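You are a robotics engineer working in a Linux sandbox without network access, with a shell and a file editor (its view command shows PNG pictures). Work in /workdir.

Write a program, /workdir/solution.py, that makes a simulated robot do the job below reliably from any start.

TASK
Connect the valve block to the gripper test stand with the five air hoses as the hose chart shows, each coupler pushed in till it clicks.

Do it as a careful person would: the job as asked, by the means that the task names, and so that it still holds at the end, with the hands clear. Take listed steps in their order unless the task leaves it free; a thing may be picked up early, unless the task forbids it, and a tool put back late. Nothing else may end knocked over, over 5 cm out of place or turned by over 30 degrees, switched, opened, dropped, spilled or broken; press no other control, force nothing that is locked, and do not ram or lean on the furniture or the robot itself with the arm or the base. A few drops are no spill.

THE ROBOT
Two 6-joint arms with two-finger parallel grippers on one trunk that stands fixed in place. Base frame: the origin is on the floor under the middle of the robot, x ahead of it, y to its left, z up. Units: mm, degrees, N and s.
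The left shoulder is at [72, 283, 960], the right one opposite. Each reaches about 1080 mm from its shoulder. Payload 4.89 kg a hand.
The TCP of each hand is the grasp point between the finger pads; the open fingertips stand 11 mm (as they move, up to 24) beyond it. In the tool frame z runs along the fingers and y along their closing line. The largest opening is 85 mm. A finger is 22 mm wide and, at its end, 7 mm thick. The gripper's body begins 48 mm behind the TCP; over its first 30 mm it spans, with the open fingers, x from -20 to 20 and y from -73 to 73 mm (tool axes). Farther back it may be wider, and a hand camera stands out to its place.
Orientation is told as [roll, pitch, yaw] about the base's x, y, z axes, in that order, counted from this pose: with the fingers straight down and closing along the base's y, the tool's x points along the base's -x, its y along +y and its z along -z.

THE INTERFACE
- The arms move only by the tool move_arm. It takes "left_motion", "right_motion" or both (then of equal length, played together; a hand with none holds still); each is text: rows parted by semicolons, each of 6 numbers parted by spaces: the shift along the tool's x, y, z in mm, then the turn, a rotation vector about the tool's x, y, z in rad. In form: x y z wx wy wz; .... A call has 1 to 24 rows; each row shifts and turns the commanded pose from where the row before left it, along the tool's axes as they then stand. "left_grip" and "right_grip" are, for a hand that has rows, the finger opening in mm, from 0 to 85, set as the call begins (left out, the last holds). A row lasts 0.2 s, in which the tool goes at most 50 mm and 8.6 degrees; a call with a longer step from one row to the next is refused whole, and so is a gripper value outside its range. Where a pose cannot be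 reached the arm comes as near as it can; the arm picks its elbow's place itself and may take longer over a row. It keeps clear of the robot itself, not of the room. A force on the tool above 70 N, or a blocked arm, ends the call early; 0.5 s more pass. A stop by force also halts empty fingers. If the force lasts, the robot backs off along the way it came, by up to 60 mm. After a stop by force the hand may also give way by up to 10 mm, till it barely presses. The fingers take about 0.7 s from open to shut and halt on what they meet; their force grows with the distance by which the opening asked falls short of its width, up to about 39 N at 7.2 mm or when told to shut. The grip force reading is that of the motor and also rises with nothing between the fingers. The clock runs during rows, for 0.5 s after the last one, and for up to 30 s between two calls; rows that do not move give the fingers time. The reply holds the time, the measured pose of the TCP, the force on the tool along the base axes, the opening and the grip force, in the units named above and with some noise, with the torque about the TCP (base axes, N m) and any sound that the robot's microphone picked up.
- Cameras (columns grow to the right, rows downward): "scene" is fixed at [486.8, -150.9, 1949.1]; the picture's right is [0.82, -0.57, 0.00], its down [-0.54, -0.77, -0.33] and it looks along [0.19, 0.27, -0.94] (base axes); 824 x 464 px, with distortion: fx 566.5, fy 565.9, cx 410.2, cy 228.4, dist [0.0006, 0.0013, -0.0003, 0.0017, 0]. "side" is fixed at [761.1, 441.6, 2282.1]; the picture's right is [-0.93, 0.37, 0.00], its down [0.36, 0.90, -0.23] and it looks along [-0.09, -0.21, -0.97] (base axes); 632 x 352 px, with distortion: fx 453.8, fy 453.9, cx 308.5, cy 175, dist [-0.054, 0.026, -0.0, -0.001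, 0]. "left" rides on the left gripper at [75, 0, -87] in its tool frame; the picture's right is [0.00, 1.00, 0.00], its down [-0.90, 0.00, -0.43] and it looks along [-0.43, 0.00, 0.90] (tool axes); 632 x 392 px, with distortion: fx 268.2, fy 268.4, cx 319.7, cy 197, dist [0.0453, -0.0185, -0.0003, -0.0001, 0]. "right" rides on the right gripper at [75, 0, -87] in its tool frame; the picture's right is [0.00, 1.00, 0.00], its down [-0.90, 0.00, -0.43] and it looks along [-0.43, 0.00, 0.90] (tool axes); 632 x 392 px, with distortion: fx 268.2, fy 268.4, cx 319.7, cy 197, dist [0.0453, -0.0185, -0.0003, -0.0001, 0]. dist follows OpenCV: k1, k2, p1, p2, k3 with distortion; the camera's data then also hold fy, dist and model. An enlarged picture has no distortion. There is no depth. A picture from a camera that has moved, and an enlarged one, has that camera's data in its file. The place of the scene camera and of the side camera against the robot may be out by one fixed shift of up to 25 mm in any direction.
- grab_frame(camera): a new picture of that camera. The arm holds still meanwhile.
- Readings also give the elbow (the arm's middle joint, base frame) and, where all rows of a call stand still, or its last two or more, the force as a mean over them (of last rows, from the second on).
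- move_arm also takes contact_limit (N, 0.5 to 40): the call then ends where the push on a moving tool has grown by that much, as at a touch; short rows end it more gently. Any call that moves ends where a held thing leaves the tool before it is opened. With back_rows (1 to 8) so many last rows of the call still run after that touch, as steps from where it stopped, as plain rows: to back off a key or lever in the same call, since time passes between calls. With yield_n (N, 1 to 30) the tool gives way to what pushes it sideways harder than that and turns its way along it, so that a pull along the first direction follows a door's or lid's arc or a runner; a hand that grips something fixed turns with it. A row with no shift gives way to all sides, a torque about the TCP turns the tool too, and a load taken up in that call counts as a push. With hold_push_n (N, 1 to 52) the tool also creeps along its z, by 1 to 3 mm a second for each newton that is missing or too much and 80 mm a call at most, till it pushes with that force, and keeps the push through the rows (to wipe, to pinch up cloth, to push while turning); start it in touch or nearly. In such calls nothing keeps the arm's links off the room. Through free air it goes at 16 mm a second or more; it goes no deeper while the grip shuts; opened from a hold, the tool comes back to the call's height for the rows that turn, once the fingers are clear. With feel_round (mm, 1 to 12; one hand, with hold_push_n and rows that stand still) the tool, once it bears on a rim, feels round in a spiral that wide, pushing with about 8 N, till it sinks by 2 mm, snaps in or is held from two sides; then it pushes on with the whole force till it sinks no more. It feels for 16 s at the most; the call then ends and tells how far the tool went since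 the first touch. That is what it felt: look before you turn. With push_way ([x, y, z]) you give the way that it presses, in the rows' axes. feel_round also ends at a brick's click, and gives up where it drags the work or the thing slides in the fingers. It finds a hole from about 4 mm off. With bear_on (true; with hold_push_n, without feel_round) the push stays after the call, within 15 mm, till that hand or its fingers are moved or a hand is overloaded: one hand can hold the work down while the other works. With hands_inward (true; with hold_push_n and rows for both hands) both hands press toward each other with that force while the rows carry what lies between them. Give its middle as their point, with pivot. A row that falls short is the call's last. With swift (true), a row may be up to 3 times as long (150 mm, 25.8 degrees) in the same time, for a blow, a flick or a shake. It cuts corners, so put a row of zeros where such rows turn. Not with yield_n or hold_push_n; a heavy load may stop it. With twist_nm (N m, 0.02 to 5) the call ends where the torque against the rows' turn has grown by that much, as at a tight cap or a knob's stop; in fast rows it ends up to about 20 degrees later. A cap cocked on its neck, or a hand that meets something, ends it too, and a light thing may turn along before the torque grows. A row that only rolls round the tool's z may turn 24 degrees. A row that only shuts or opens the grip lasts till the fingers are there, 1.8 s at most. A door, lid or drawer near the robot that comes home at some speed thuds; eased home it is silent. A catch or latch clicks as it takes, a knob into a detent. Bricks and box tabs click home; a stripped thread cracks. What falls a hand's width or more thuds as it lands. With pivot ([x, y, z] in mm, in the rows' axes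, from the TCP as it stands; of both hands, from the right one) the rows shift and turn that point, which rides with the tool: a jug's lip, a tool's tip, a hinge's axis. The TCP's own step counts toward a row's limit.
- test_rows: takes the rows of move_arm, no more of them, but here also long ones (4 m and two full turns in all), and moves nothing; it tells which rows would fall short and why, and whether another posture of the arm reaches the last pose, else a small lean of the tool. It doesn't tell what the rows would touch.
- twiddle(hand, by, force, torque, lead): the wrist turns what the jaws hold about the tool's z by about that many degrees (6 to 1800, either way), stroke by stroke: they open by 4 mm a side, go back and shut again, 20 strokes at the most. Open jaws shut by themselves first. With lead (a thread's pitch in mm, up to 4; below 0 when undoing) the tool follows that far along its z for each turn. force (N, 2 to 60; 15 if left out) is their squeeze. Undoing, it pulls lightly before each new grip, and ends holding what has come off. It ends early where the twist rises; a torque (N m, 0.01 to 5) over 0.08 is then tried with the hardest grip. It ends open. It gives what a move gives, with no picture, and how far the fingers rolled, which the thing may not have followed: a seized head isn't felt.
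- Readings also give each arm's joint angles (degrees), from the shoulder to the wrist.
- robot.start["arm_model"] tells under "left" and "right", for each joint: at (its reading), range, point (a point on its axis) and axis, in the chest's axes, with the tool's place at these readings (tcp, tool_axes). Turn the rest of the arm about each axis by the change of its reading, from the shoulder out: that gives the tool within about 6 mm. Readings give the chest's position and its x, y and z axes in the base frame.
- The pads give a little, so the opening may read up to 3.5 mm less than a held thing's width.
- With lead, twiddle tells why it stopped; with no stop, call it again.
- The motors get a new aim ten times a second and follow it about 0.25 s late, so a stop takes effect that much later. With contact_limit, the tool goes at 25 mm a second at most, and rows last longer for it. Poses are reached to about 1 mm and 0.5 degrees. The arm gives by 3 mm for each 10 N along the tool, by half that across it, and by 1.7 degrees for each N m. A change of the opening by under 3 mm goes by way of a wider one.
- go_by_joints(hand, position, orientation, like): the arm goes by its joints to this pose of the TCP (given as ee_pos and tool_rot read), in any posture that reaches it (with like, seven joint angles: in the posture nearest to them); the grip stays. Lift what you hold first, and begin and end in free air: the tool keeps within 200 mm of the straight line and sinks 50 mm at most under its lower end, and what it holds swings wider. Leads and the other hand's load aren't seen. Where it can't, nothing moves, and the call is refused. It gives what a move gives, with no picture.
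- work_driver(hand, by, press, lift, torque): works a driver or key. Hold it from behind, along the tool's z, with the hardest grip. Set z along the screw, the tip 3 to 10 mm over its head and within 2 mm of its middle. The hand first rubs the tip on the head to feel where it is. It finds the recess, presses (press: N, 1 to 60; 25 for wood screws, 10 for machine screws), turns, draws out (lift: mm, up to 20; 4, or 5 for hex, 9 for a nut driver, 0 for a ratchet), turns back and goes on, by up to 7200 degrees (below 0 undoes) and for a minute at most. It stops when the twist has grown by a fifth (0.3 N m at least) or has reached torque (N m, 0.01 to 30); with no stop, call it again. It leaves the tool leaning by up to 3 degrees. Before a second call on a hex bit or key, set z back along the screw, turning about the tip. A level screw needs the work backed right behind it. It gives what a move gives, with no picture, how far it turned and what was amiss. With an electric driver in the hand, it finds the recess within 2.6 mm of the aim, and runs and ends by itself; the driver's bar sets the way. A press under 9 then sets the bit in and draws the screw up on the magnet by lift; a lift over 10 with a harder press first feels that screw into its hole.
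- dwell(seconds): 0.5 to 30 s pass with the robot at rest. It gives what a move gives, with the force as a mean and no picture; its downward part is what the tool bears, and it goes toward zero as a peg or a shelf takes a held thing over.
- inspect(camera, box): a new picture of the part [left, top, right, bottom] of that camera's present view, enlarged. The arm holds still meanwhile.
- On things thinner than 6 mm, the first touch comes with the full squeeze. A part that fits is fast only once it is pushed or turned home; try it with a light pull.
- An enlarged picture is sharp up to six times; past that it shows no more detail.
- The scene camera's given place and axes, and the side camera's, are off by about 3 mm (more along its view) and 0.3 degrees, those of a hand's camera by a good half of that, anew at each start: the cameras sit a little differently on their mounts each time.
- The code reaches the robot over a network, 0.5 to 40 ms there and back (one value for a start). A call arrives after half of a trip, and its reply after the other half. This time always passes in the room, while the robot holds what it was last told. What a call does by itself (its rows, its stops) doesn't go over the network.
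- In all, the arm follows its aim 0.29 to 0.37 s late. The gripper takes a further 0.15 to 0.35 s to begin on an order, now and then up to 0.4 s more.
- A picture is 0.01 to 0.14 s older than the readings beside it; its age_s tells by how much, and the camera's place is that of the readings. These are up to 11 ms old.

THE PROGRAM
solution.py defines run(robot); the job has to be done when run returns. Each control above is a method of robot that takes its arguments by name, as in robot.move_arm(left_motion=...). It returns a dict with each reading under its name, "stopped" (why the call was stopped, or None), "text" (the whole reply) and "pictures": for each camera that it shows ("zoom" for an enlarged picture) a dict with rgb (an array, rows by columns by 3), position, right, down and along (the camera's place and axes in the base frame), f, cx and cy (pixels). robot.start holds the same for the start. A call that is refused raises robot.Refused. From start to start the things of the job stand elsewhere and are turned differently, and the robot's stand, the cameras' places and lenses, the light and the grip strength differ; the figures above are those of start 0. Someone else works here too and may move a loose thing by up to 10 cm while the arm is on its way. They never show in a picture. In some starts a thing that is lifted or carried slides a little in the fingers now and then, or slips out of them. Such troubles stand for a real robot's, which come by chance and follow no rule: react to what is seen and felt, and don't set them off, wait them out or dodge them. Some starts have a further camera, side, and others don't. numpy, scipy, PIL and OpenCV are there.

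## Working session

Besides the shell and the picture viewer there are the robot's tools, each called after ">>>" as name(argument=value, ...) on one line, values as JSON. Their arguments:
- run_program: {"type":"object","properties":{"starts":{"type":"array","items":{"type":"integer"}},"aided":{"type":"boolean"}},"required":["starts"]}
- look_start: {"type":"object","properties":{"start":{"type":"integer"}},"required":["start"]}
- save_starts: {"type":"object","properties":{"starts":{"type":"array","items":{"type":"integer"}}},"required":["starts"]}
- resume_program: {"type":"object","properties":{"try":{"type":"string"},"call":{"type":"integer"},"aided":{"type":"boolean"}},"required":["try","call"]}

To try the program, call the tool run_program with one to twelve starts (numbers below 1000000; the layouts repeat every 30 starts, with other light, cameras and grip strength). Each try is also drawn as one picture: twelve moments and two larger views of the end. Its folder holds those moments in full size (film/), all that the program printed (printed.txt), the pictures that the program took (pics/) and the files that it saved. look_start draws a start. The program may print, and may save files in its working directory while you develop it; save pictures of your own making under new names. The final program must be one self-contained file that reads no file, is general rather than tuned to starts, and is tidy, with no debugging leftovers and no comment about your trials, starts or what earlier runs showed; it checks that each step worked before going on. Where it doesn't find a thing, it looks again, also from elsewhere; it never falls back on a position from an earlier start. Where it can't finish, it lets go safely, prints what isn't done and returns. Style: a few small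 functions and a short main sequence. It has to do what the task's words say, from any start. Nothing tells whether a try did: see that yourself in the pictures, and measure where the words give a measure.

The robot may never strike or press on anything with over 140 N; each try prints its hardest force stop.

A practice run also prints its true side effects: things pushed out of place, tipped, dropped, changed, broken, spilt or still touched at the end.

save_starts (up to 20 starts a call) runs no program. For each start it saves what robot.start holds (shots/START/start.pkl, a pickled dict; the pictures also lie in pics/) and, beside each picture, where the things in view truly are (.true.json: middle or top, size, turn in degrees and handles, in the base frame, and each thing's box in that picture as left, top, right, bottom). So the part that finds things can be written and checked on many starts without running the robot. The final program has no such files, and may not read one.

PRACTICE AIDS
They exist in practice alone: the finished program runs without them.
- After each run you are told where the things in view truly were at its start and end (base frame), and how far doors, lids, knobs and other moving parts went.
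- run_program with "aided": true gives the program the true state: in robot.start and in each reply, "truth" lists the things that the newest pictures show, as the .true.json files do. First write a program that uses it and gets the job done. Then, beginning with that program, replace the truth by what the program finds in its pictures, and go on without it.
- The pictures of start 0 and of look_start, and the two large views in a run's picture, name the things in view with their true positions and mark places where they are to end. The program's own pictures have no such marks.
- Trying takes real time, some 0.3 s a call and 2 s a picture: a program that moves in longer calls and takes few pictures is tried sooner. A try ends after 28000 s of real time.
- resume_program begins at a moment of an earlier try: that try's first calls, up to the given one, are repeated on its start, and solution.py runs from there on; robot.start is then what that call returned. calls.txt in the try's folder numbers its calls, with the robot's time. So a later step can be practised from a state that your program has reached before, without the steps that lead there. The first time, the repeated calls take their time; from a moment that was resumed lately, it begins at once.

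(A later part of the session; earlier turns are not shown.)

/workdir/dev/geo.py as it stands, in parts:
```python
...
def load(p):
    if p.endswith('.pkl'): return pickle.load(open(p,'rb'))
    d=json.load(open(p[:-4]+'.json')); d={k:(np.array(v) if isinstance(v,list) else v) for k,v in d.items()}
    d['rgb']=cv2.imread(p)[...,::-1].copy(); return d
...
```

View /workdir/v/x.png

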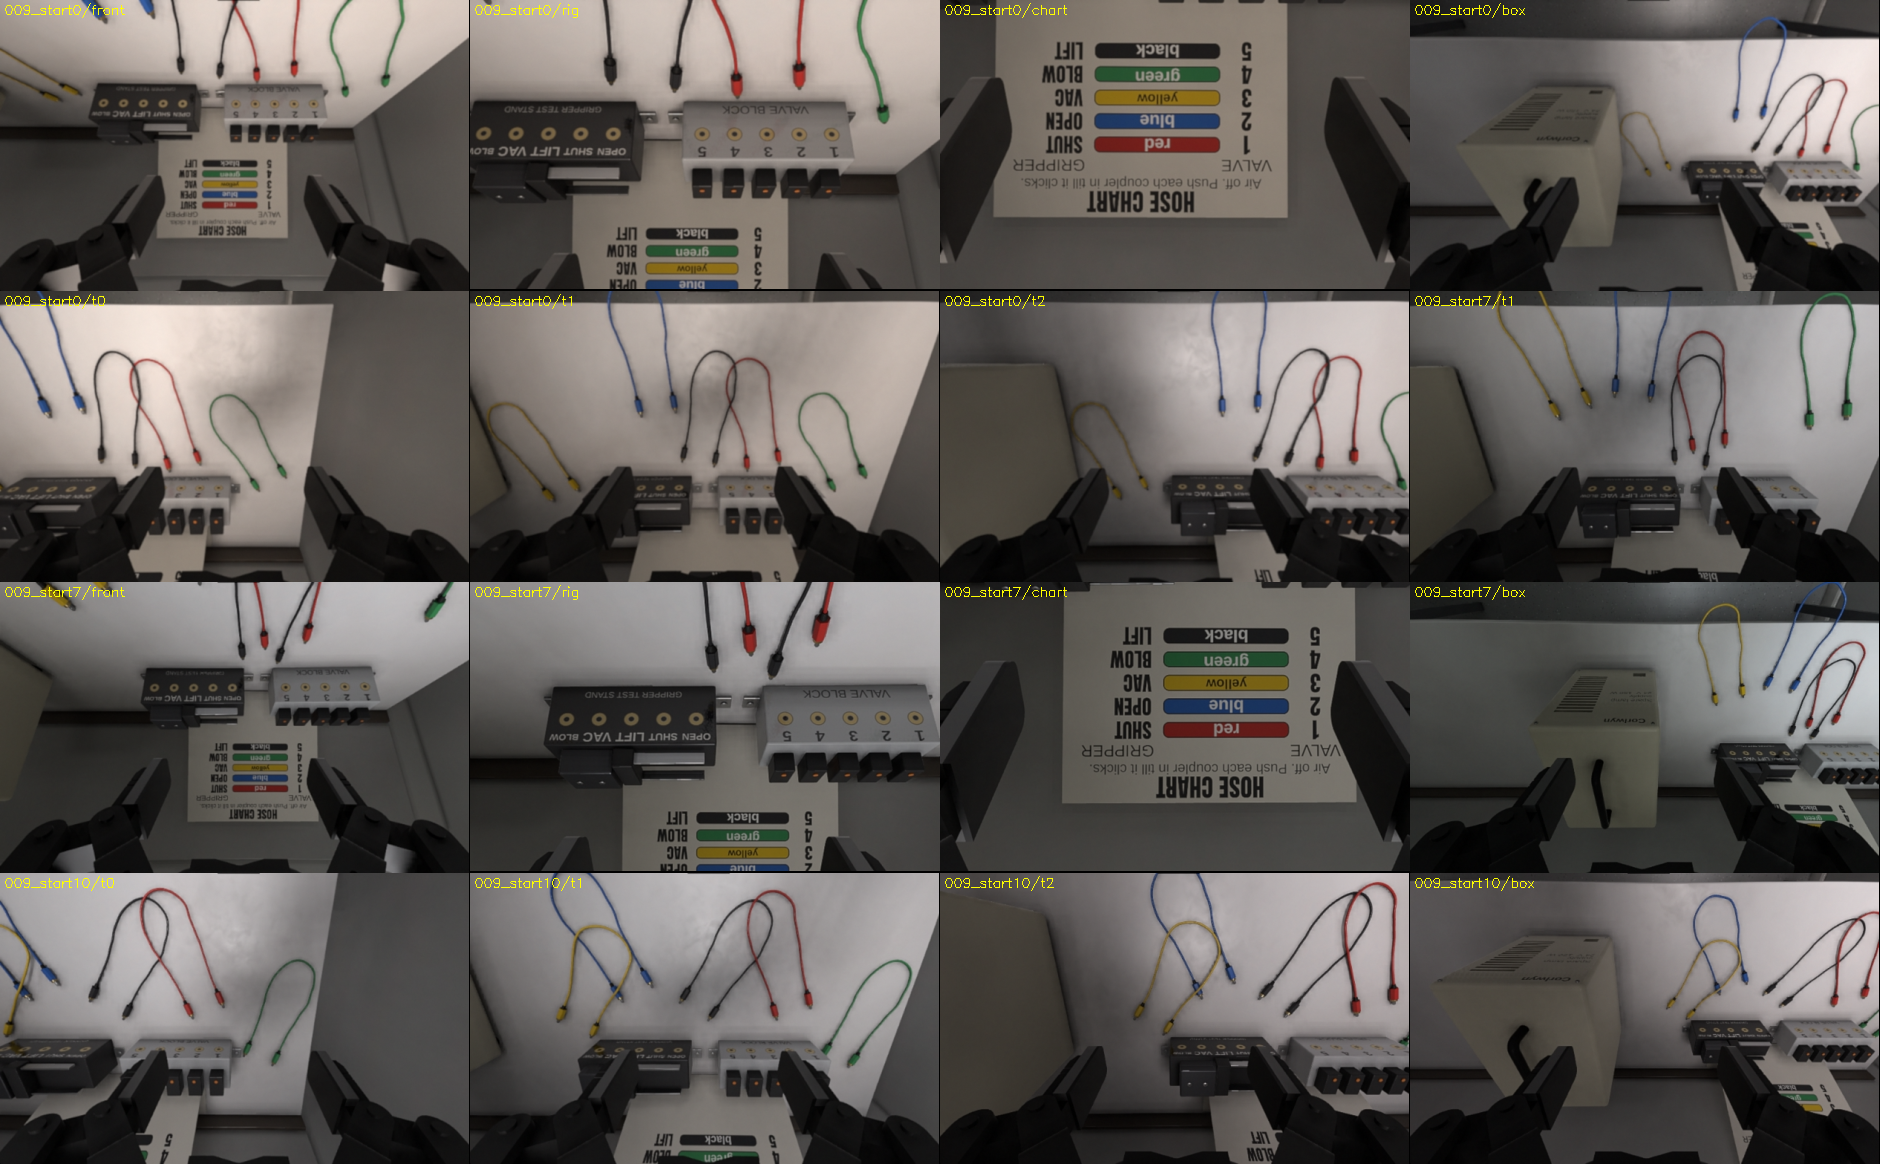

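```bash
cd /workdir; mkdir -p src; cat > src/10_head.py <<'E'
"""Connects the valve block to the gripper test stand with five air hoses.

Lengths are in mm, angles in degrees, places in the robot's base frame.  All
looking is done with the hand cameras.
"""
import itertools
from dataclasses import dataclass

import cv2
import numpy as np
from PIL import Image, ImageDraw, ImageFont
from scipy import ndimage, optimize
from scipy.spatial.transform import Rotation

UP = np.array([0.0, 0.0, 1.0])
HUES = {"red": (0.9, 0.2, 0.18), "yellow": (0.95, 0.78, 0.17),
        "green": (0.18, 0.62, 0.3), "blue": (0.17, 0.4, 0.8)}
COLOURS = (*HUES, "black")
WORDS = ("OPEN", "SHUT", "LIFT", "VAC", "BLOW")

PORT_PITCH, PORT_HEIGHT = 40.0, 50.0
# A coupler along its axis, counted from the middle of its hexagonal body.
PIN_TIP, COLLAR_FRONT, BODY_HALF, RELIEF_END = 26.0, 16.0, 12.0, -20.0
AXIS_HEIGHT, HOSE_RADIUS = 6.0, 2.0


class Trouble(Exception):
    """A step did not work out."""


def unit(v):
    return v / np.linalg.norm(v, axis=-1, keepdims=True)


def heading(yaw):
    return np.array([np.cos(np.radians(yaw)), np.sin(np.radians(yaw)), 0.0])


def bearing(v):
    return float(np.degrees(np.arctan2(v[1], v[0])))


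def wrap(angle):
    return (angle + 180.0) % 360.0 - 180.0


def frame(yaw=0.0, pitch=0.0, roll=0.0):
    """Axes of a thing that heads along yaw, is rolled about that way and has its nose up by pitch."""
    return Rotation.from_euler("ZXY", [yaw, roll, -pitch], degrees=True).as_matrix()


def tool(yaw=0.0, pitch=0.0, roll=0.0):
    """Tool axes: fingers down, their tips swung by pitch toward the heading."""
    return frame(yaw, pitch, roll) * [-1.0, 1.0, -1.0]


@dataclass
class Box:
    """An upright box: bounds low and high in a frame at origin that is turned by yaw."""
    origin: np.ndarray
    yaw: float
    low: tuple
    high: tuple

    def corners(self):
        return self.origin + np.array(list(itertools.product(*zip(self.low, self.high)))) @ frame(self.yaw).T

    def distance(self, points):
        local = (points - self.origin) @ frame(self.yaw)
        out = np.maximum(np.array(self.low) - local, local - np.array(self.high))
        return np.linalg.norm(np.maximum(out, 0), axis=-1) + np.minimum(out.max(-1), 0)


class View:
    """A white-balanced picture with the geometry of its camera."""

    def __init__(self, picture):
        rgb = picture["rgb"].astype(np.float32)
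        grey = rgb.mean(2)
        bright = rgb[(grey >= np.median(grey)) & (rgb.max(2) < 254)]
        cast = np.median(bright / (bright.mean(1, keepdims=True) + 1), axis=0) if len(bright) else np.ones(3)
        self.rgb = (rgb / cast).astype(np.float32)
        self.position = np.array(picture["position"], float)
        self.axes = np.array([picture["right"], picture["down"], picture["along"]], float)
        self.focal = np.array([picture["f"], picture.get("fy", picture["f"])])
        self.centre = np.array([picture["cx"], picture["cy"]])
        self.dist = np.array(picture.get("dist", np.zeros(5)), float)
        self.hidden = np.zeros(grey.shape, np.uint8)

    def project(self, points):
        local = (np.asarray(points, float) - self.position) @ self.axes.T
        x, y = (local[..., i] / np.maximum(local[..., 2], 1.0) for i in (0, 1))
        k1, k2, p1, p2, k3 = self.dist
        r2 = np.minimum(x * x + y * y, 3.0)
        gain = 1 + r2 * (k1 + r2 * (k2 + r2 * k3))
        u = x * gain + 2 * p1 * x * y + p2 * (r2 + 2 * x * x)
        v = y * gain + 2 * p2 * x * y + p1 * (r2 + 2 * y * y)
        return np.stack([u, v], -1) * self.focal + self.centre

    def rays(self, pixels):
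        flat = (np.asarray(pixels, float).reshape(-1, 1, 2) - self.centre) / self.focal
        flat = cv2.undistortPoints(flat, np.eye(3), self.dist).reshape(-1, 2)
        return unit(np.c_[flat, np.ones(len(flat))] @ self.axes)

    def hide(self, corners, margin=2):
        """Marks the pixels that a convex thing covers."""
        hull = cv2.convexHull(np.clip(self.project(corners), -5000, 5000).round().astype(np.int32))
        cv2.fillConvexPoly(self.hidden, hull, 1)
        cv2.polylines(self.hidden, [hull], True, 1, 2 * margin)

    def sample(self, points, image=None, outside=0):
        """The picture's (or image's) values at a two-dimensional array of places."""
        uv = self.project(points).astype(np.float32)
        return cv2.remap(self.rgb if image is None else image, uv[..., 0], uv[..., 1],
                         cv2.INTER_LINEAR, borderValue=outside)

    def sees(self, points):
        return self.sample(points, 255 * self.hidden, 255) == 0


def grid(origin, row_way, rows, column_way, columns):
    """Places origin + row * row_way + column * column_way."""
    return origin + np.multiply.outer(rows, row_way)[:, None] + np.multiply.outer(columns, column_way)[None]


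def peaks(score, size, floor):
    """Row and column of the local maxima above floor, the highest first."""
    found = np.argwhere((score == ndimage.maximum_filter(score, size)) & (score > floor))
    return found[np.argsort(-score[tuple(found.T)])]


def brassiness(rgb):
    return np.minimum(0.85 * rgb[..., 0], rgb[..., 1]) - rgb[..., 2]


E
cat > src/20_rig.py <<'E'
# ---------------------------------------------------------------- the two blocks

@dataclass
class Block:
    """A row of five ports: the middle one's place, and the heading into the ports."""
    middle: np.ndarray
    yaw: float

    @property
    def left(self):
        return heading(self.yaw + 90)

    def port(self, index):
        """Ports count from 0 at the left."""
        return self.middle + np.multiply.outer((2 - np.asarray(index)) * PORT_PITCH, self.left)

    def boxes(self):
        """The body, and what is mounted on top of it."""
        return [Box(self.middle, self.yaw, (0, -104, -PORT_HEIGHT), (78, 104, 34)),
                Box(self.middle, self.yaw, (6, -95, 34), (75, 95, 64))]


def fit_block(block, sightings):
    """The block whose ports best match sightings: (view, port index, pixel)."""
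    def misses(q):
        trial = Block(q[:3], q[3])
        return np.concatenate([view.project(trial.port(i)) - pixel for view, i, pixel in sightings])

    fit = optimize.least_squares(misses, [*block.middle, block.yaw], loss="soft_l1", f_scale=0.5)
    return Block(fit.x[:3], fit.x[3]), float(np.median(np.abs(fit.fun)))


def find_blocks(view):
    """The valve block and the stand: two level rows of five evenly spaced brass rings."""
    brass = brassiness(view.rgb) / (cv2.GaussianBlur(view.rgb.mean(2), (0, 0), 4) + 20)
    blob = cv2.GaussianBlur(brass, (0, 0), 3) - cv2.GaussianBlur(brass, (0, 0), 7)
    spots = peaks(blob, 11, 0.012)[:60, ::-1].astype(float)
    rays, rows = view.rays(spots), []
    below = -rays[:, 2] > 0.1
    spots, level = spots[below], rays[below] / -rays[below, 2:]
    for a, b in itertools.permutations(range(len(spots)), 2):
        across = level[a] - level[b]
        yaw, drop = bearing(across) - 90, 4 * PORT_PITCH / np.linalg.norm(across)
        if abs(yaw) > 25 or not 80 < drop < 400:
            continue
        block = Block(view.position + drop * (level[a] + level[b]) / 2, yaw)
        gaps = np.linalg.norm(view.project(block.port(range(5)))[:, None] - spots, axis=2)
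        if gaps.min(1).max() < 2.5:
            rows.append(fit_block(block, [(view, i, spots[j]) for i, j in enumerate(gaps.argmin(1))])[0])
    pairs = [(a, b) for a, b in itertools.permutations(rows, 2)
             if abs(a.middle[2] - b.middle[2]) < 15 and 200 < a.middle[1] - b.middle[1] < 400]
    return min(pairs, key=lambda p: abs(p[0].middle[2] - p[1].middle[2]), default=None)


def sight_rings(view, block, step=0.25, reach=8.0):
    """Sightings of the block's free ports, each found by matching a ring on the face."""
    span = np.arange(-12, 12.01, step)
    ring = cv2.GaussianBlur((abs(np.hypot(*np.meshgrid(span, span)) - 5.9) < 2.8).astype(np.float32), (0, 0), 2)
    wide, sightings = np.arange(-12 - reach, 12.01 + reach, step), []
    for i in range(5):
        places = grid(block.port(i), UP, wide, block.left, wide)
        match = cv2.matchTemplate(brassiness(view.sample(places)), ring, cv2.TM_CCOEFF_NORMED)
        top = np.maximum(match - match.max() + 0.03, 0)
        up, left = np.array(ndimage.center_of_mass(top)) * step - reach
        place = block.port(i) + up * UP + left * block.left
        if match.max() > 0.6 and view.sees(grid(place, UP, span[::8], block.left, span[::8])).all():
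            sightings.append((view, i, view.project(place)))
    return sightings


E
cat > build.sh <<'E'
#!/bin/bash
cd /workdir; cat src/[0-9]*.py > ${1:-solution.py}
E
chmod +x build.sh; ./build.sh dev/sol.py; cat > dev/t_rig.py <<'E'
import sys,pickle,glob; sys.path.insert(0,'dev')
from sol import *
np.set_printoptions(precision=1,suppress=True)
out={}
for s in range(12):
    D=f'runs/009_start{s}/'; V=lambda n:View(pickle.load(open(D+n+'.pkl','rb')))
    f=V('front'); bl=find_blocks(f)
    if bl is None: print(s,None); continue
    o=[]
    for b in bl:
        S=sight_rings(f,b)+sight_rings(V('rig'),b); b2,e=fit_block(b,S); o.append(b2)
        print(s,b.middle,round(b.yaw,1),'->',b2.middle,round(b2.yaw,1),len(S),round(e,2),end=' | ')
    print(); out[s]=o
E
python3 dev/t_rig.py
```

```text
0 [841.9 207.3 910.5] -0.1 -> [843.7 207.9 908.8] -0.0 10 0.07 | 0 [840.1 -60.2 911.5] 1.0 -> [843.6 -61.9 908.9] -0.0 10 0.04 | 
1 [850.3 261.8 908.6] 0.8 -> [849.3 261.6 908.8] 0.2 10 0.04 | 1 [847.   -7.  911.3] 1.7 -> [849.4  -8.2 909.2] 0.3 10 0.06 | 
2 None
3 [848.5 210.3 908.9] -0.3 -> [847.4 210.2 909.1] -0.0 10 0.07 | 3 [844.  -58.2 911.1] 0.5 -> [847.  -59.7 909.1] -0.1 10 0.05 | 
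4 [843.5 206.6 909.3] 0.0 -> [843.  206.9 909.3] -0.2 10 0.07 | 4 [834.3 -58.8 914.3] 1.5 -> [841.5 -62.4 909.7] 0.1 9 0.08 | 
5 [847.9 209.5 907.4] 0.9 -> [845.6 209.5 908.9] 0.1 10 0.06 | 5 [842.7 -59.  911.3] 0.3 -> [845.2 -60.2 909.3] 0.1 10 0.05 | 
6 [794.3 259.7 909.8] 0.3 -> [795.  260.2 909.3] 0.2 10 0.05 | 6 [797.7 -10.7 908.3] 0.2 -> [794.1  -9.6 910.8] 0.2 10 0.08 | 
7 [845.7 310.3 910.9] -0.3 -> [846.8 311.3 909.9] 0.2 10 0.06 | 7 [848.6  41.7 909.1] 0.1 -> [847.4  41.5 909.8] 0.2 10 0.05 | 
8 None
9 None
10 None
11 [840.6 307.1 911.9] -0.6 -> [843.7 309.  909.6] -0.3 10 0.1 | 11 [845.   39.  909.1] -0.5 -> [844.7  39.3 908.4] -0.3 10 0.08 | 
```

```bash
cd /workdir && ls && cat build.sh && cat src/10_head.py && cat src/20_rig.py && cat dev/t_rig.py && cat dev/base0.py && cat dev/geo.py && cat dev/mont.py
```

```text
build.sh
dev
pics
runs
shots
solution.py
src
start0
v
#!/bin/bash
cd /workdir; cat src/[0-9]*.py > ${1:-solution.py}
"""Connects the valve block to the gripper test stand with five air hoses.

Lengths are in mm, angles in degrees, places in the robot's base frame.  All
looking is done with the hand cameras.
"""
import itertools
from dataclasses import dataclass

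import cv2
import numpy as np
from PIL import Image, ImageDraw, ImageFont
from scipy import ndimage, optimize
from scipy.spatial.transform import Rotation

UP = np.array([0.0, 0.0, 1.0])
HUES = {"red": (0.9, 0.2, 0.18), "yellow": (0.95, 0.78, 0.17),
        "green": (0.18, 0.62, 0.3), "blue": (0.17, 0.4, 0.8)}
COLOURS = (*HUES, "black")
WORDS = ("OPEN", "SHUT", "LIFT", "VAC", "BLOW")

PORT_PITCH, PORT_HEIGHT = 40.0, 50.0
# A coupler along its axis, counted from the middle of its hexagonal body.
PIN_TIP, COLLAR_FRONT, BODY_HALF, RELIEF_END = 26.0, 16.0, 12.0, -20.0
AXIS_HEIGHT, HOSE_RADIUS = 6.0, 2.0


class Trouble(Exception):
    """A step did not work out."""


def unit(v):
    return v / np.linalg.norm(v, axis=-1, keepdims=True)


def heading(yaw):
    return np.array([np.cos(np.radians(yaw)), np.sin(np.radians(yaw)), 0.0])


def bearing(v):
    return float(np.degrees(np.arctan2(v[1], v[0])))


def wrap(angle):
    return (angle + 180.0) % 360.0 - 180.0


def frame(yaw=0.0, pitch=0.0, roll=0.0):
    """Axes of a thing that heads along yaw, is rolled about that way and has its nose up by pitch."""
    return Rotation.from_euler("ZXY", [yaw, roll, -pitch], degrees=True).as_matrix()


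def tool(yaw=0.0, pitch=0.0, roll=0.0):
    """Tool axes: fingers down, their tips swung by pitch toward the heading."""
    return frame(yaw, pitch, roll) * [-1.0, 1.0, -1.0]


@dataclass
class Box:
    """An upright box: bounds low and high in a frame at origin that is turned by yaw."""
    origin: np.ndarray
    yaw: float
    low: tuple
    high: tuple

    def corners(self):
        return self.origin + np.array(list(itertools.product(*zip(self.low, self.high)))) @ frame(self.yaw).T

    def distance(self, points):
        local = (points - self.origin) @ frame(self.yaw)
        out = np.maximum(np.array(self.low) - local, local - np.array(self.high))
        return np.linalg.norm(np.maximum(out, 0), axis=-1) + np.minimum(out.max(-1), 0)


class View:
    """A white-balanced picture with the geometry of its camera."""

    def __init__(self, picture):
        rgb = picture["rgb"].astype(np.float32)
        grey = rgb.mean(2)
        bright = rgb[(grey >= np.median(grey)) & (rgb.max(2) < 254)]
        cast = np.median(bright / (bright.mean(1, keepdims=True) + 1), axis=0) if len(bright) else np.ones(3)
        self.rgb = (rgb / cast).astype(np.float32)
        self.position = np.array(picture["position"], float)
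        self.axes = np.array([picture["right"], picture["down"], picture["along"]], float)
        self.focal = np.array([picture["f"], picture.get("fy", picture["f"])])
        self.centre = np.array([picture["cx"], picture["cy"]])
        self.dist = np.array(picture.get("dist", np.zeros(5)), float)
        self.hidden = np.zeros(grey.shape, np.uint8)

    def project(self, points):
        local = (np.asarray(points, float) - self.position) @ self.axes.T
        x, y = (local[..., i] / np.maximum(local[..., 2], 1.0) for i in (0, 1))
        k1, k2, p1, p2, k3 = self.dist
        r2 = np.minimum(x * x + y * y, 3.0)
        gain = 1 + r2 * (k1 + r2 * (k2 + r2 * k3))
        u = x * gain + 2 * p1 * x * y + p2 * (r2 + 2 * x * x)
        v = y * gain + 2 * p2 * x * y + p1 * (r2 + 2 * y * y)
        return np.stack([u, v], -1) * self.focal + self.centre

    def rays(self, pixels):
        flat = (np.asarray(pixels, float).reshape(-1, 1, 2) - self.centre) / self.focal
        flat = cv2.undistortPoints(flat, np.eye(3), self.dist).reshape(-1, 2)
        return unit(np.c_[flat, np.ones(len(flat))] @ self.axes)

    def hide(self, corners, margin=2):
        """Marks the pixels that a convex thing covers."""
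        hull = cv2.convexHull(np.clip(self.project(corners), -5000, 5000).round().astype(np.int32))
        cv2.fillConvexPoly(self.hidden, hull, 1)
        cv2.polylines(self.hidden, [hull], True, 1, 2 * margin)

    def sample(self, points, image=None, outside=0):
        """The picture's (or image's) values at a two-dimensional array of places."""
        uv = self.project(points).astype(np.float32)
        return cv2.remap(self.rgb if image is None else image, uv[..., 0], uv[..., 1],
                         cv2.INTER_LINEAR, borderValue=outside)

    def sees(self, points):
        return self.sample(points, 255 * self.hidden, 255) == 0


def grid(origin, row_way, rows, column_way, columns):
    """Places origin + row * row_way + column * column_way."""
    return origin + np.multiply.outer(rows, row_way)[:, None] + np.multiply.outer(columns, column_way)[None]


def peaks(score, size, floor):
    """Row and column of the local maxima above floor, the highest first."""
    found = np.argwhere((score == ndimage.maximum_filter(score, size)) & (score > floor))
    return found[np.argsort(-score[tuple(found.T)])]


def brassiness(rgb):
    return np.minimum(0.85 * rgb[..., 0], rgb[..., 1]) - rgb[..., 2]


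# ---------------------------------------------------------------- the two blocks

@dataclass
class Block:
    """A row of five ports: the middle one's place, and the heading into the ports."""
    middle: np.ndarray
    yaw: float

    @property
    def left(self):
        return heading(self.yaw + 90)

    def port(self, index):
        """Ports count from 0 at the left."""
        return self.middle + np.multiply.outer((2 - np.asarray(index)) * PORT_PITCH, self.left)

    def boxes(self):
        """The body, and what is mounted on top of it."""
        return [Box(self.middle, self.yaw, (0, -104, -PORT_HEIGHT), (78, 104, 34)),
                Box(self.middle, self.yaw, (6, -95, 34), (75, 95, 64))]


def fit_block(block, sightings):
    """The block whose ports best match sightings: (view, port index, pixel)."""
    def misses(q):
        trial = Block(q[:3], q[3])
        return np.concatenate([view.project(trial.port(i)) - pixel for view, i, pixel in sightings])

    fit = optimize.least_squares(misses, [*block.middle, block.yaw], loss="soft_l1", f_scale=0.5)
    return Block(fit.x[:3], fit.x[3]), float(np.median(np.abs(fit.fun)))


def find_blocks(view):
    """The valve block and the stand: two level rows of five evenly spaced brass rings."""
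    brass = brassiness(view.rgb) / (cv2.GaussianBlur(view.rgb.mean(2), (0, 0), 4) + 20)
    blob = cv2.GaussianBlur(brass, (0, 0), 3) - cv2.GaussianBlur(brass, (0, 0), 7)
    spots = peaks(blob, 11, 0.012)[:60, ::-1].astype(float)
    rays, rows = view.rays(spots), []
    below = -rays[:, 2] > 0.1
    spots, level = spots[below], rays[below] / -rays[below, 2:]
    for a, b in itertools.permutations(range(len(spots)), 2):
        across = level[a] - level[b]
        yaw, drop = bearing(across) - 90, 4 * PORT_PITCH / np.linalg.norm(across)
        if abs(yaw) > 25 or not 80 < drop < 400:
            continue
        block = Block(view.position + drop * (level[a] + level[b]) / 2, yaw)
        gaps = np.linalg.norm(view.project(block.port(range(5)))[:, None] - spots, axis=2)
        if gaps.min(1).max() < 2.5:
            rows.append(fit_block(block, [(view, i, spots[j]) for i, j in enumerate(gaps.argmin(1))])[0])
    pairs = [(a, b) for a, b in itertools.permutations(rows, 2)
             if abs(a.middle[2] - b.middle[2]) < 15 and 200 < a.middle[1] - b.middle[1] < 400]
    return min(pairs, key=lambda p: abs(p[0].middle[2] - p[1].middle[2]), default=None)


def sight_rings(view, block, step=0.25, reach=8.0):
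    """Sightings of the block's free ports, each found by matching a ring on the face."""
    span = np.arange(-12, 12.01, step)
    ring = cv2.GaussianBlur((abs(np.hypot(*np.meshgrid(span, span)) - 5.9) < 2.8).astype(np.float32), (0, 0), 2)
    wide, sightings = np.arange(-12 - reach, 12.01 + reach, step), []
    for i in range(5):
        places = grid(block.port(i), UP, wide, block.left, wide)
        match = cv2.matchTemplate(brassiness(view.sample(places)), ring, cv2.TM_CCOEFF_NORMED)
        top = np.maximum(match - match.max() + 0.03, 0)
        up, left = np.array(ndimage.center_of_mass(top)) * step - reach
        place = block.port(i) + up * UP + left * block.left
        if match.max() > 0.6 and view.sees(grid(place, UP, span[::8], block.left, span[::8])).all():
            sightings.append((view, i, view.project(place)))
    return sightings


import sys,pickle,glob; sys.path.insert(0,'dev')
from sol import *
np.set_printoptions(precision=1,suppress=True)
out={}
for s in range(12):
    D=f'runs/009_start{s}/'; V=lambda n:View(pickle.load(open(D+n+'.pkl','rb')))
    f=V('front'); bl=find_blocks(f)
    if bl is None: print(s,None); continue
    o=[]
    for b in bl:
        S=sight_rings(f,b)+sight_rings(V('rig'),b); b2,e=fit_block(b,S); o.append(b2)
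        print(s,b.middle,round(b.yaw,1),'->',b2.middle,round(b2.yaw,1),len(S),round(e,2),end=' | ')
    print(); out[s]=o
import time, pickle
import numpy as np, cv2
from scipy.spatial.transform import Rotation as Rot
np.set_printoptions(precision=1,suppress=True)
R0=np.diag([-1.,1,-1])
def rot(roll=0,pitch=0,yaw=0): return Rot.from_euler('xyz',[roll,pitch,yaw],degrees=True).as_matrix()@R0
class Arm:
    def __init__(s,robot,side):
        s.robot,s.side=robot,side; s.take(robot.start); s.p,s.R=s.mp.copy(),s.mR.copy()
    def take(s,r):
        s.r=r; s.mp=np.array(r[s.side+'_ee_pos'],float); s.mR=rot(*r[s.side+'_tool_rot']); s.f=np.array(r[s.side+'_ft_force']); s.w=r[s.side+'_gripper_width']
    def rows(s,p,R,step=45,turn=8):
        rv=Rot.from_matrix(s.R.T@R).as_rotvec(); d=np.array(p,float)-s.p
        n=int(max(1,np.ceil(np.linalg.norm(d)/step),np.ceil(np.degrees(np.linalg.norm(rv))/turn)))
        out=[];Rc=s.R.copy()
        for i in range(n):
            out.append(list(Rc.T@d/n)+list(rv/n)); Rc=Rc@Rot.from_rotvec(rv/n).as_matrix()
        return out
    def go(s,p,R=None,grip=None,step=45,still=0,**kw):
        R=s.R if R is None else R
        rows=s.rows(p,R,step)+[[0]*6]*still
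        for i in range(0,len(rows),24):
            a={s.side+'_motion':';'.join(' '.join(f'{v:.5f}' for v in r) for r in rows[i:i+24])}
            if grip is not None: a[s.side+'_grip']=grip
            t=time.time(); r=s.robot.move_arm(**a,**kw); s.take(r)
            print('go',s.side,np.round(p,1),'->',s.mp,r[s.side+'_tool_rot'],'f',s.f,'w',s.w,r.get(s.side+'_mean force'),'t',r['t'],f'{time.time()-t:.1f}s',[l[:60] for l in r['text'].split(chr(10)) if not l.startswith(('left_','right_','chest','t:','left joints','right joints'))], r[s.side+'_gripper_force'])
        s.p,s.R=np.array(p,float),R
        return r
def keep(name,pic):
    pickle.dump(pic,open(name+'.pkl','wb')); cv2.imwrite(name+'.png',pic['rgb'][...,::-1])
    pass
def snap(robot,n,cam='left',box=None):
    if box: r=robot.inspect(camera=cam,box=box); keep(n,r['pictures']['zoom'])
    else: r=robot.grab_frame(camera=cam); keep(n,r['pictures'][cam])
    return r
def truth(r,col): return [(t['centre'],t['yaw']+90,t['tilt']) for t in r.get('truth',[]) if t['name']==col+' coupler']
def pick(L,c,yaw,P=10):
    R=rot(0,-P,yaw); ax=np.array([np.cos(np.radians(yaw)),np.sin(np.radians(yaw)),0]); c=np.array(c,float)-4*ax
    g=c-R[:,2]*19.8
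    L.go(g+[0,0,50],R,grip=26,still=1); L.go(g,step=15,still=2); L.go(g,grip=0); L.go(g+[0,0,30],step=15)
def fine(L,p,R=None,n=3):
    for i in range(n):
        e=np.array(p,float)-L.mp
        if np.abs(e).max()<0.25: break
        L.go(L.p+e,R,still=2)
import numpy as np, cv2, pickle, json
def load(p):
    if p.endswith('.pkl'): return pickle.load(open(p,'rb'))
    d=json.load(open(p[:-4]+'.json')); d={k:(np.array(v) if isinstance(v,list) else v) for k,v in d.items()}
    d['rgb']=cv2.imread(p)[...,::-1].copy(); return d
def K(p): return np.array([[p['f'],0,p['cx']],[0,p.get('fy',p['f']),p['cy']],[0,0,1]])
def A(p): return np.array([p['right'],p['down'],p['along']])
def rays(p,uv):
    n=cv2.undistortPoints(np.array(uv,float).reshape(-1,1,2),K(p),np.array(p.get('dist',np.zeros(5)),float)).reshape(-1,2)
    d=np.c_[n,np.ones(len(n))]@A(p); return d/np.linalg.norm(d,axis=1)[:,None]
def proj(p,X):
    X=np.array(X,float); c=(X.reshape(-1,3)-p['position'])@A(p).T
    x,y=c[:,0]/c[:,2],c[:,1]/c[:,2]; k1,k2,p1,p2,k3=p.get('dist',np.zeros(5)); r=x*x+y*y; g=1+k1*r+k2*r*r+k3*r**3
    u=x*g+2*p1*x*y+p2*(r+2*x*x); v=y*g+p1*(r+2*y*y)+2*p2*x*y
    return np.stack([u*p['f']+p['cx'],v*p.get('fy',p['f'])+p['cy']],-1).reshape(X.shape[:-1]+(2,))
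def tri(obs):
    M=np.zeros((3,3));b=np.zeros(3)
    for p,uv in obs:
        d=rays(p,[uv])[0]; P=np.eye(3)-np.outer(d,d); M+=P;b+=P@p['position']
    return np.linalg.solve(M,b)
def ortho(p,o,u,v,w,h,s):
    a,b=np.meshgrid(np.arange(int(w*s))/s,np.arange(int(h*s))/s)
    uv=proj(p,np.array(o)+a[...,None]*np.array(u)+b[...,None]*np.array(v)).astype(np.float32)
    return cv2.remap(p['rgb'],uv[...,0],uv[...,1],cv2.INTER_CUBIC)
import sys,cv2,numpy as np
# usage: mont.py dir cols width names...
d,cols,w=sys.argv[1],int(sys.argv[2]),int(sys.argv[3]); ims=[]
for n in sys.argv[4:]:
    im=cv2.imread(f'{d}/{n}' if n.endswith('g') and '.' in n else f'{d}/{n}.png')
    h=int(w*.62)
    if im is None: im=np.zeros((h,w,3),np.uint8)
    s=min(w/im.shape[1],h/im.shape[0]); im=cv2.resize(im,None,fx=s,fy=s,interpolation=cv2.INTER_AREA)[:h,:w]
    o=np.zeros((h,w,3),np.uint8); o[:im.shape[0],:im.shape[1]]=im; cv2.putText(o,n[-22:],(4,14),0,.45,(0,255,255)); ims.append(o)
while len(ims)%cols: ims.append(ims[0]*0)
cv2.imwrite('/workdir/v/x.png',np.vstack([np.hstack(ims[i:i+cols]) for i in range(0,len(ims),cols)]))
```

```bash
cd /workdir && cat solution.py; ls runs runs/009_start0 dev; python dev/mont.py runs 3 600 009_start2/front 009_start8/front 009_start9/front 009_start10/front 009_start0/front 009_start6/front
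```

```text
import time, pickle
import numpy as np, cv2
from scipy.spatial.transform import Rotation as Rot
np.set_printoptions(precision=1,suppress=True)
R0=np.diag([-1.,1,-1])
def rot(roll=0,pitch=0,yaw=0): return Rot.from_euler('xyz',[roll,pitch,yaw],degrees=True).as_matrix()@R0
class Arm:
    def __init__(s,robot,side):
        s.robot,s.side=robot,side; s.take(robot.start); s.p,s.R=s.mp.copy(),s.mR.copy()
    def take(s,r):
        s.r=r; s.mp=np.array(r[s.side+'_ee_pos'],float); s.mR=rot(*r[s.side+'_tool_rot']); s.f=np.array(r[s.side+'_ft_force']); s.w=r[s.side+'_gripper_width']
    def rows(s,p,R,step=45,turn=8):
        rv=Rot.from_matrix(s.R.T@R).as_rotvec(); d=np.array(p,float)-s.p
        n=int(max(1,np.ceil(np.linalg.norm(d)/step),np.ceil(np.degrees(np.linalg.norm(rv))/turn)))
        out=[];Rc=s.R.copy()
        for i in range(n):
            out.append(list(Rc.T@d/n)+list(rv/n)); Rc=Rc@Rot.from_rotvec(rv/n).as_matrix()
        return out
    def go(s,p,R=None,grip=None,step=45,still=0,**kw):
        R=s.R if R is None else R
        rows=s.rows(p,R,step)+[[0]*6]*still
        for i in range(0,len(rows),24):
            a={s.side+'_motion':';'.join(' '.join(f'{v:.5f}' for v in r) for r in rows[i:i+24])}
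            if grip is not None: a[s.side+'_grip']=grip
            t=time.time(); r=s.robot.move_arm(**a,**kw); s.take(r)
            pass
        s.p,s.R=np.array(p,float),R
        return r
def keep(name,pic):
    pickle.dump(pic,open(name+'.pkl','wb')); cv2.imwrite(name+'.png',pic['rgb'][...,::-1])
    pass
def snap(robot,n,cam='left',box=None):
    if box: r=robot.inspect(camera=cam,box=box); keep(n,r['pictures']['zoom'])
    else: r=robot.grab_frame(camera=cam); keep(n,r['pictures'][cam])
    return r
def truth(r,col): return [(t['centre'],t['yaw']+90,t['tilt']) for t in r.get('truth',[]) if t['name']==col+' coupler']
def pick(L,c,yaw,P=10):
    R=rot(0,-P,yaw); ax=np.array([np.cos(np.radians(yaw)),np.sin(np.radians(yaw)),0]); c=np.array(c,float)-4*ax
    g=c-R[:,2]*19.8
    L.go(g+[0,0,50],R,grip=26,still=1); L.go(g,step=15,still=2); L.go(g,grip=0); L.go(g+[0,0,30],step=15)
def fine(L,p,R=None,n=3):
    for i in range(n):
        e=np.array(p,float)-L.mp
        if np.abs(e).max()<0.25: break
        L.go(L.p+e,R,still=2)
def run(robot):
    L,Rr=Arm(robot,'left'),Arm(robot,'right')
    Rr.go([440,-250,1280],grip=85)
    L.go([600,130,1120],rot(0,-45,0),still=2); snap(robot,'front'); snap(robot,'rig',box=[130,30,510,265]); snap(robot,'chart',box=[180,190,460,364])
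    L.go([660,330,1180],rot(0,5,0),still=2); snap(robot,'t0')
    L.go([660,80,1180],rot(0,5,0),still=2); snap(robot,'t1')
    L.go([450,350,1230],rot(0,0,0))
    Rr.go([660,-150,1180],rot(0,5,0),still=2); snap(robot,'t2','right')
    Rr.go([520,-300,1290],rot(0,-10,0),still=2); snap(robot,'box','right')
dev:
base0.py
geo.py
mont.py
sol.py
t_rig.py

runs:
003_start0
004_start0
005_start0
006_start1
007_start0
008_start1
009_start0
009_start1
009_start10
009_start11
009_start2
009_start3
009_start4
009_start5
009_start6
009_start7
009_start8
009_start9

runs/009_start0:
box.pkl
box.png
calls.txt
chart.pkl
chart.png
film
film.png
front.pkl
front.png
pics
printed.txt
rig.pkl
rig.png
solution.py
t0.pkl
t0.png
t1.pkl
t1.png
t2.pkl
t2.png
```

View /workdir/v/x.png

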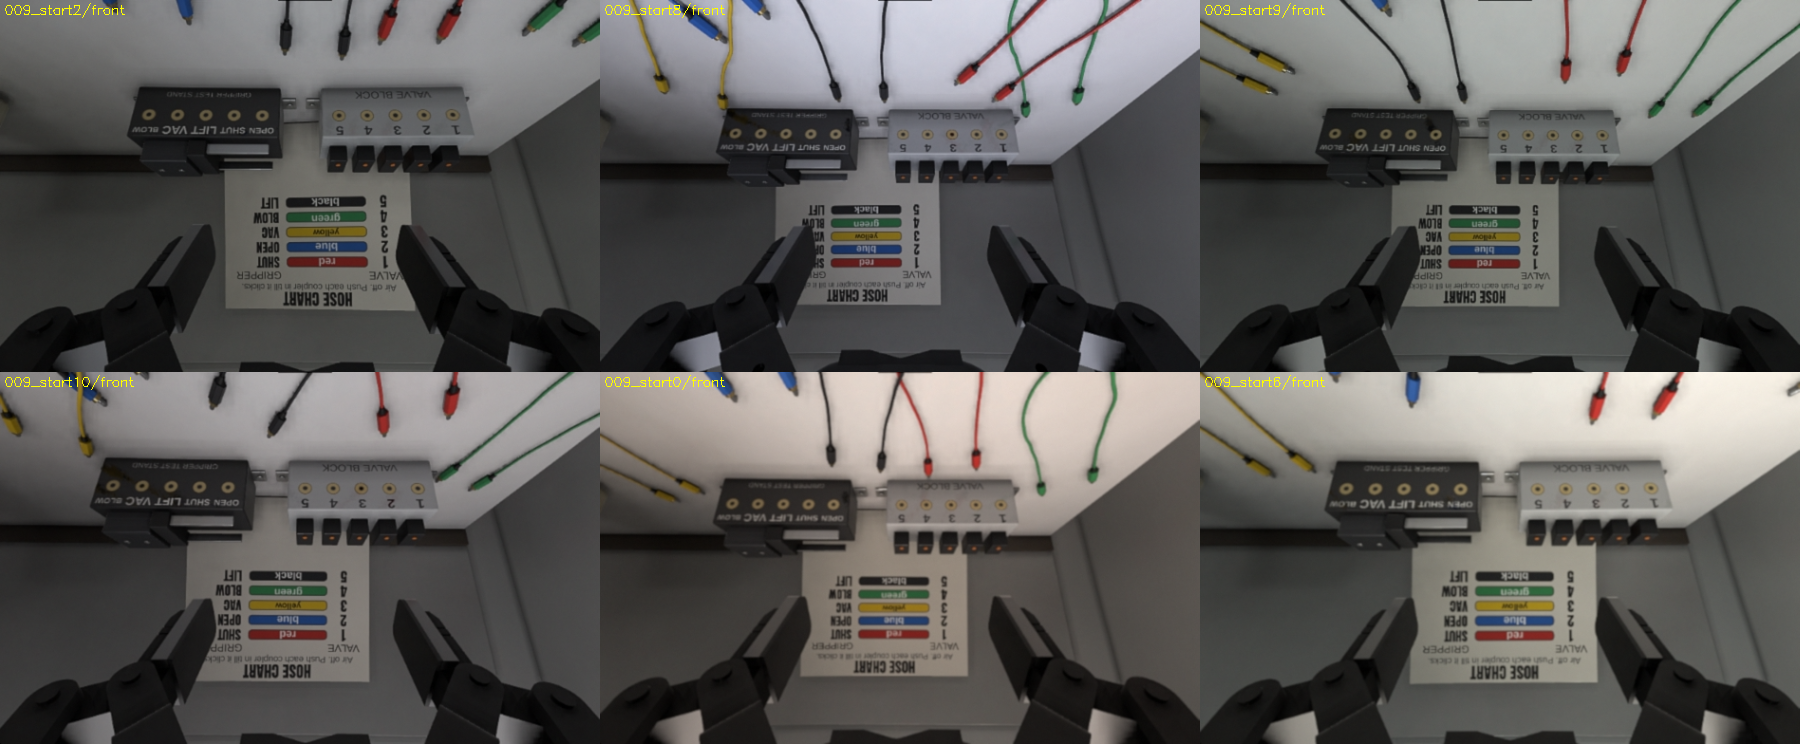

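```bash
cd /workdir && ./build.sh dev/sol.py && cat > dev/t_dbg.py <<'E'
import sys,pickle,glob; sys.path.insert(0,'dev')
from sol import *
np.set_printoptions(precision=3,suppress=True,linewidth=160)
ims=[]
for s in (2,8,9,10):
    view=View(pickle.load(open(f'runs/009_start{s}/front.pkl','rb')))
    brass = brassiness(view.rgb) / (cv2.GaussianBlur(view.rgb.mean(2), (0, 0), 4) + 20)
    blob = cv2.GaussianBlur(brass, (0, 0), 3) - cv2.GaussianBlur(brass, (0, 0), 7)
    sp = peaks(blob, 11, 0.012)
    im=cv2.resize(np.clip(view.rgb[...,::-1]*1.5,0,255).astype(np.uint8),None,fx=1.4,fy=1.4)
    for k,(r,c) in enumerate(sp[:60]): cv2.circle(im,(int(c*1.4),int(r*1.4)),2,(255,0,255),-1)
    ims.append(im); print(s,len(sp),[(int(c),int(r),round(float(blob[r,c]),3)) for r,c in sp if 110<r<150])
cv2.imwrite('v/x.png',np.vstack([np.hstack(ims[:2]),np.hstack(ims[2:])]))
E
python dev/t_dbg.py
```

```text
2 193 [(416, 122, 0.147), (356, 122, 0.146), (386, 122, 0.142), (446, 121, 0.139), (477, 121, 0.137), (245, 122, 0.135), (277, 122, 0.134), (188, 120, 0.134), (216, 122, 0.134), (159, 120, 0.133), (268, 148, 0.034), (0, 114, 0.031), (250, 148, 0.031), (238, 148, 0.03), (217, 148, 0.028), (333, 111, 0.023), (332, 130, 0.022), (200, 147, 0.02), (569, 130, 0.019), (544, 147, 0.019), (308, 111, 0.018), (334, 142, 0.017), (303, 132, 0.015), (589, 117, 0.015), (163, 145, 0.014), (388, 139, 0.014), (180, 145, 0.014), (187, 146, 0.013), (138, 142, 0.013), (371, 138, 0.013)]
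8 187 [(370, 141, 0.168), (150, 125, 0.16), (196, 142, 0.151), (140, 141, 0.146), (248, 141, 0.144), (222, 141, 0.144), (170, 140, 0.14), (319, 141, 0.138), (345, 141, 0.137), (396, 141, 0.137), (423, 141, 0.132), (0, 144, 0.031), (5, 130, 0.026), (298, 129, 0.026), (297, 148, 0.023), (261, 118, 0.023), (242, 118, 0.019), (208, 117, 0.019), (185, 117, 0.018), (279, 129, 0.017), (230, 117, 0.016), (517, 145, 0.016), (173, 116, 0.015), (549, 120, 0.014), (272, 149, 0.014), (438, 126, 0.013)]
9 211 [(248, 142, 0.156), (397, 142, 0.147), (371, 142, 0.146), (345, 142, 0.145), (319, 142, 0.144), (423, 142, 0.142), (141, 141, 0.141), (166, 143, 0.14), (196, 141, 0.14), (222, 141, 0.137), (520, 120, 0.044), (0, 143, 0.035), (240, 127, 0.03), (0, 127, 0.029), (261, 119, 0.027), (137, 117, 0.026), (473, 122, 0.025), (155, 117, 0.024), (299, 129, 0.022), (206, 117, 0.022), (171, 116, 0.02), (298, 147, 0.02), (186, 117, 0.019), (195, 116, 0.018), (439, 126, 0.018), (522, 143, 0.017), (552, 120, 0.014), (537, 131, 0.014), (365, 120, 0.014), (283, 146, 0.013)]
10 209 [(380, 123, 0.173), (151, 120, 0.146), (321, 122, 0.143), (410, 123, 0.143), (351, 123, 0.143), (440, 123, 0.141), (241, 121, 0.134), (211, 121, 0.132), (179, 122, 0.125), (116, 122, 0.109), (104, 124, 0.066), (462, 112, 0.057), (497, 121, 0.054), (411, 139, 0.027), (236, 148, 0.026), (299, 111, 0.026), (212, 148, 0.024), (297, 133, 0.022), (182, 148, 0.021), (142, 143, 0.02), (201, 148, 0.02), (520, 147, 0.02), (163, 147, 0.018), (110, 147, 0.016), (542, 130, 0.016), (558, 118, 0.015), (99, 141, 0.014), (351, 139, 0.014), (265, 111, 0.013), (322, 140, 0.013), (532, 137, 0.013), (124, 146, 0.012)]
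```

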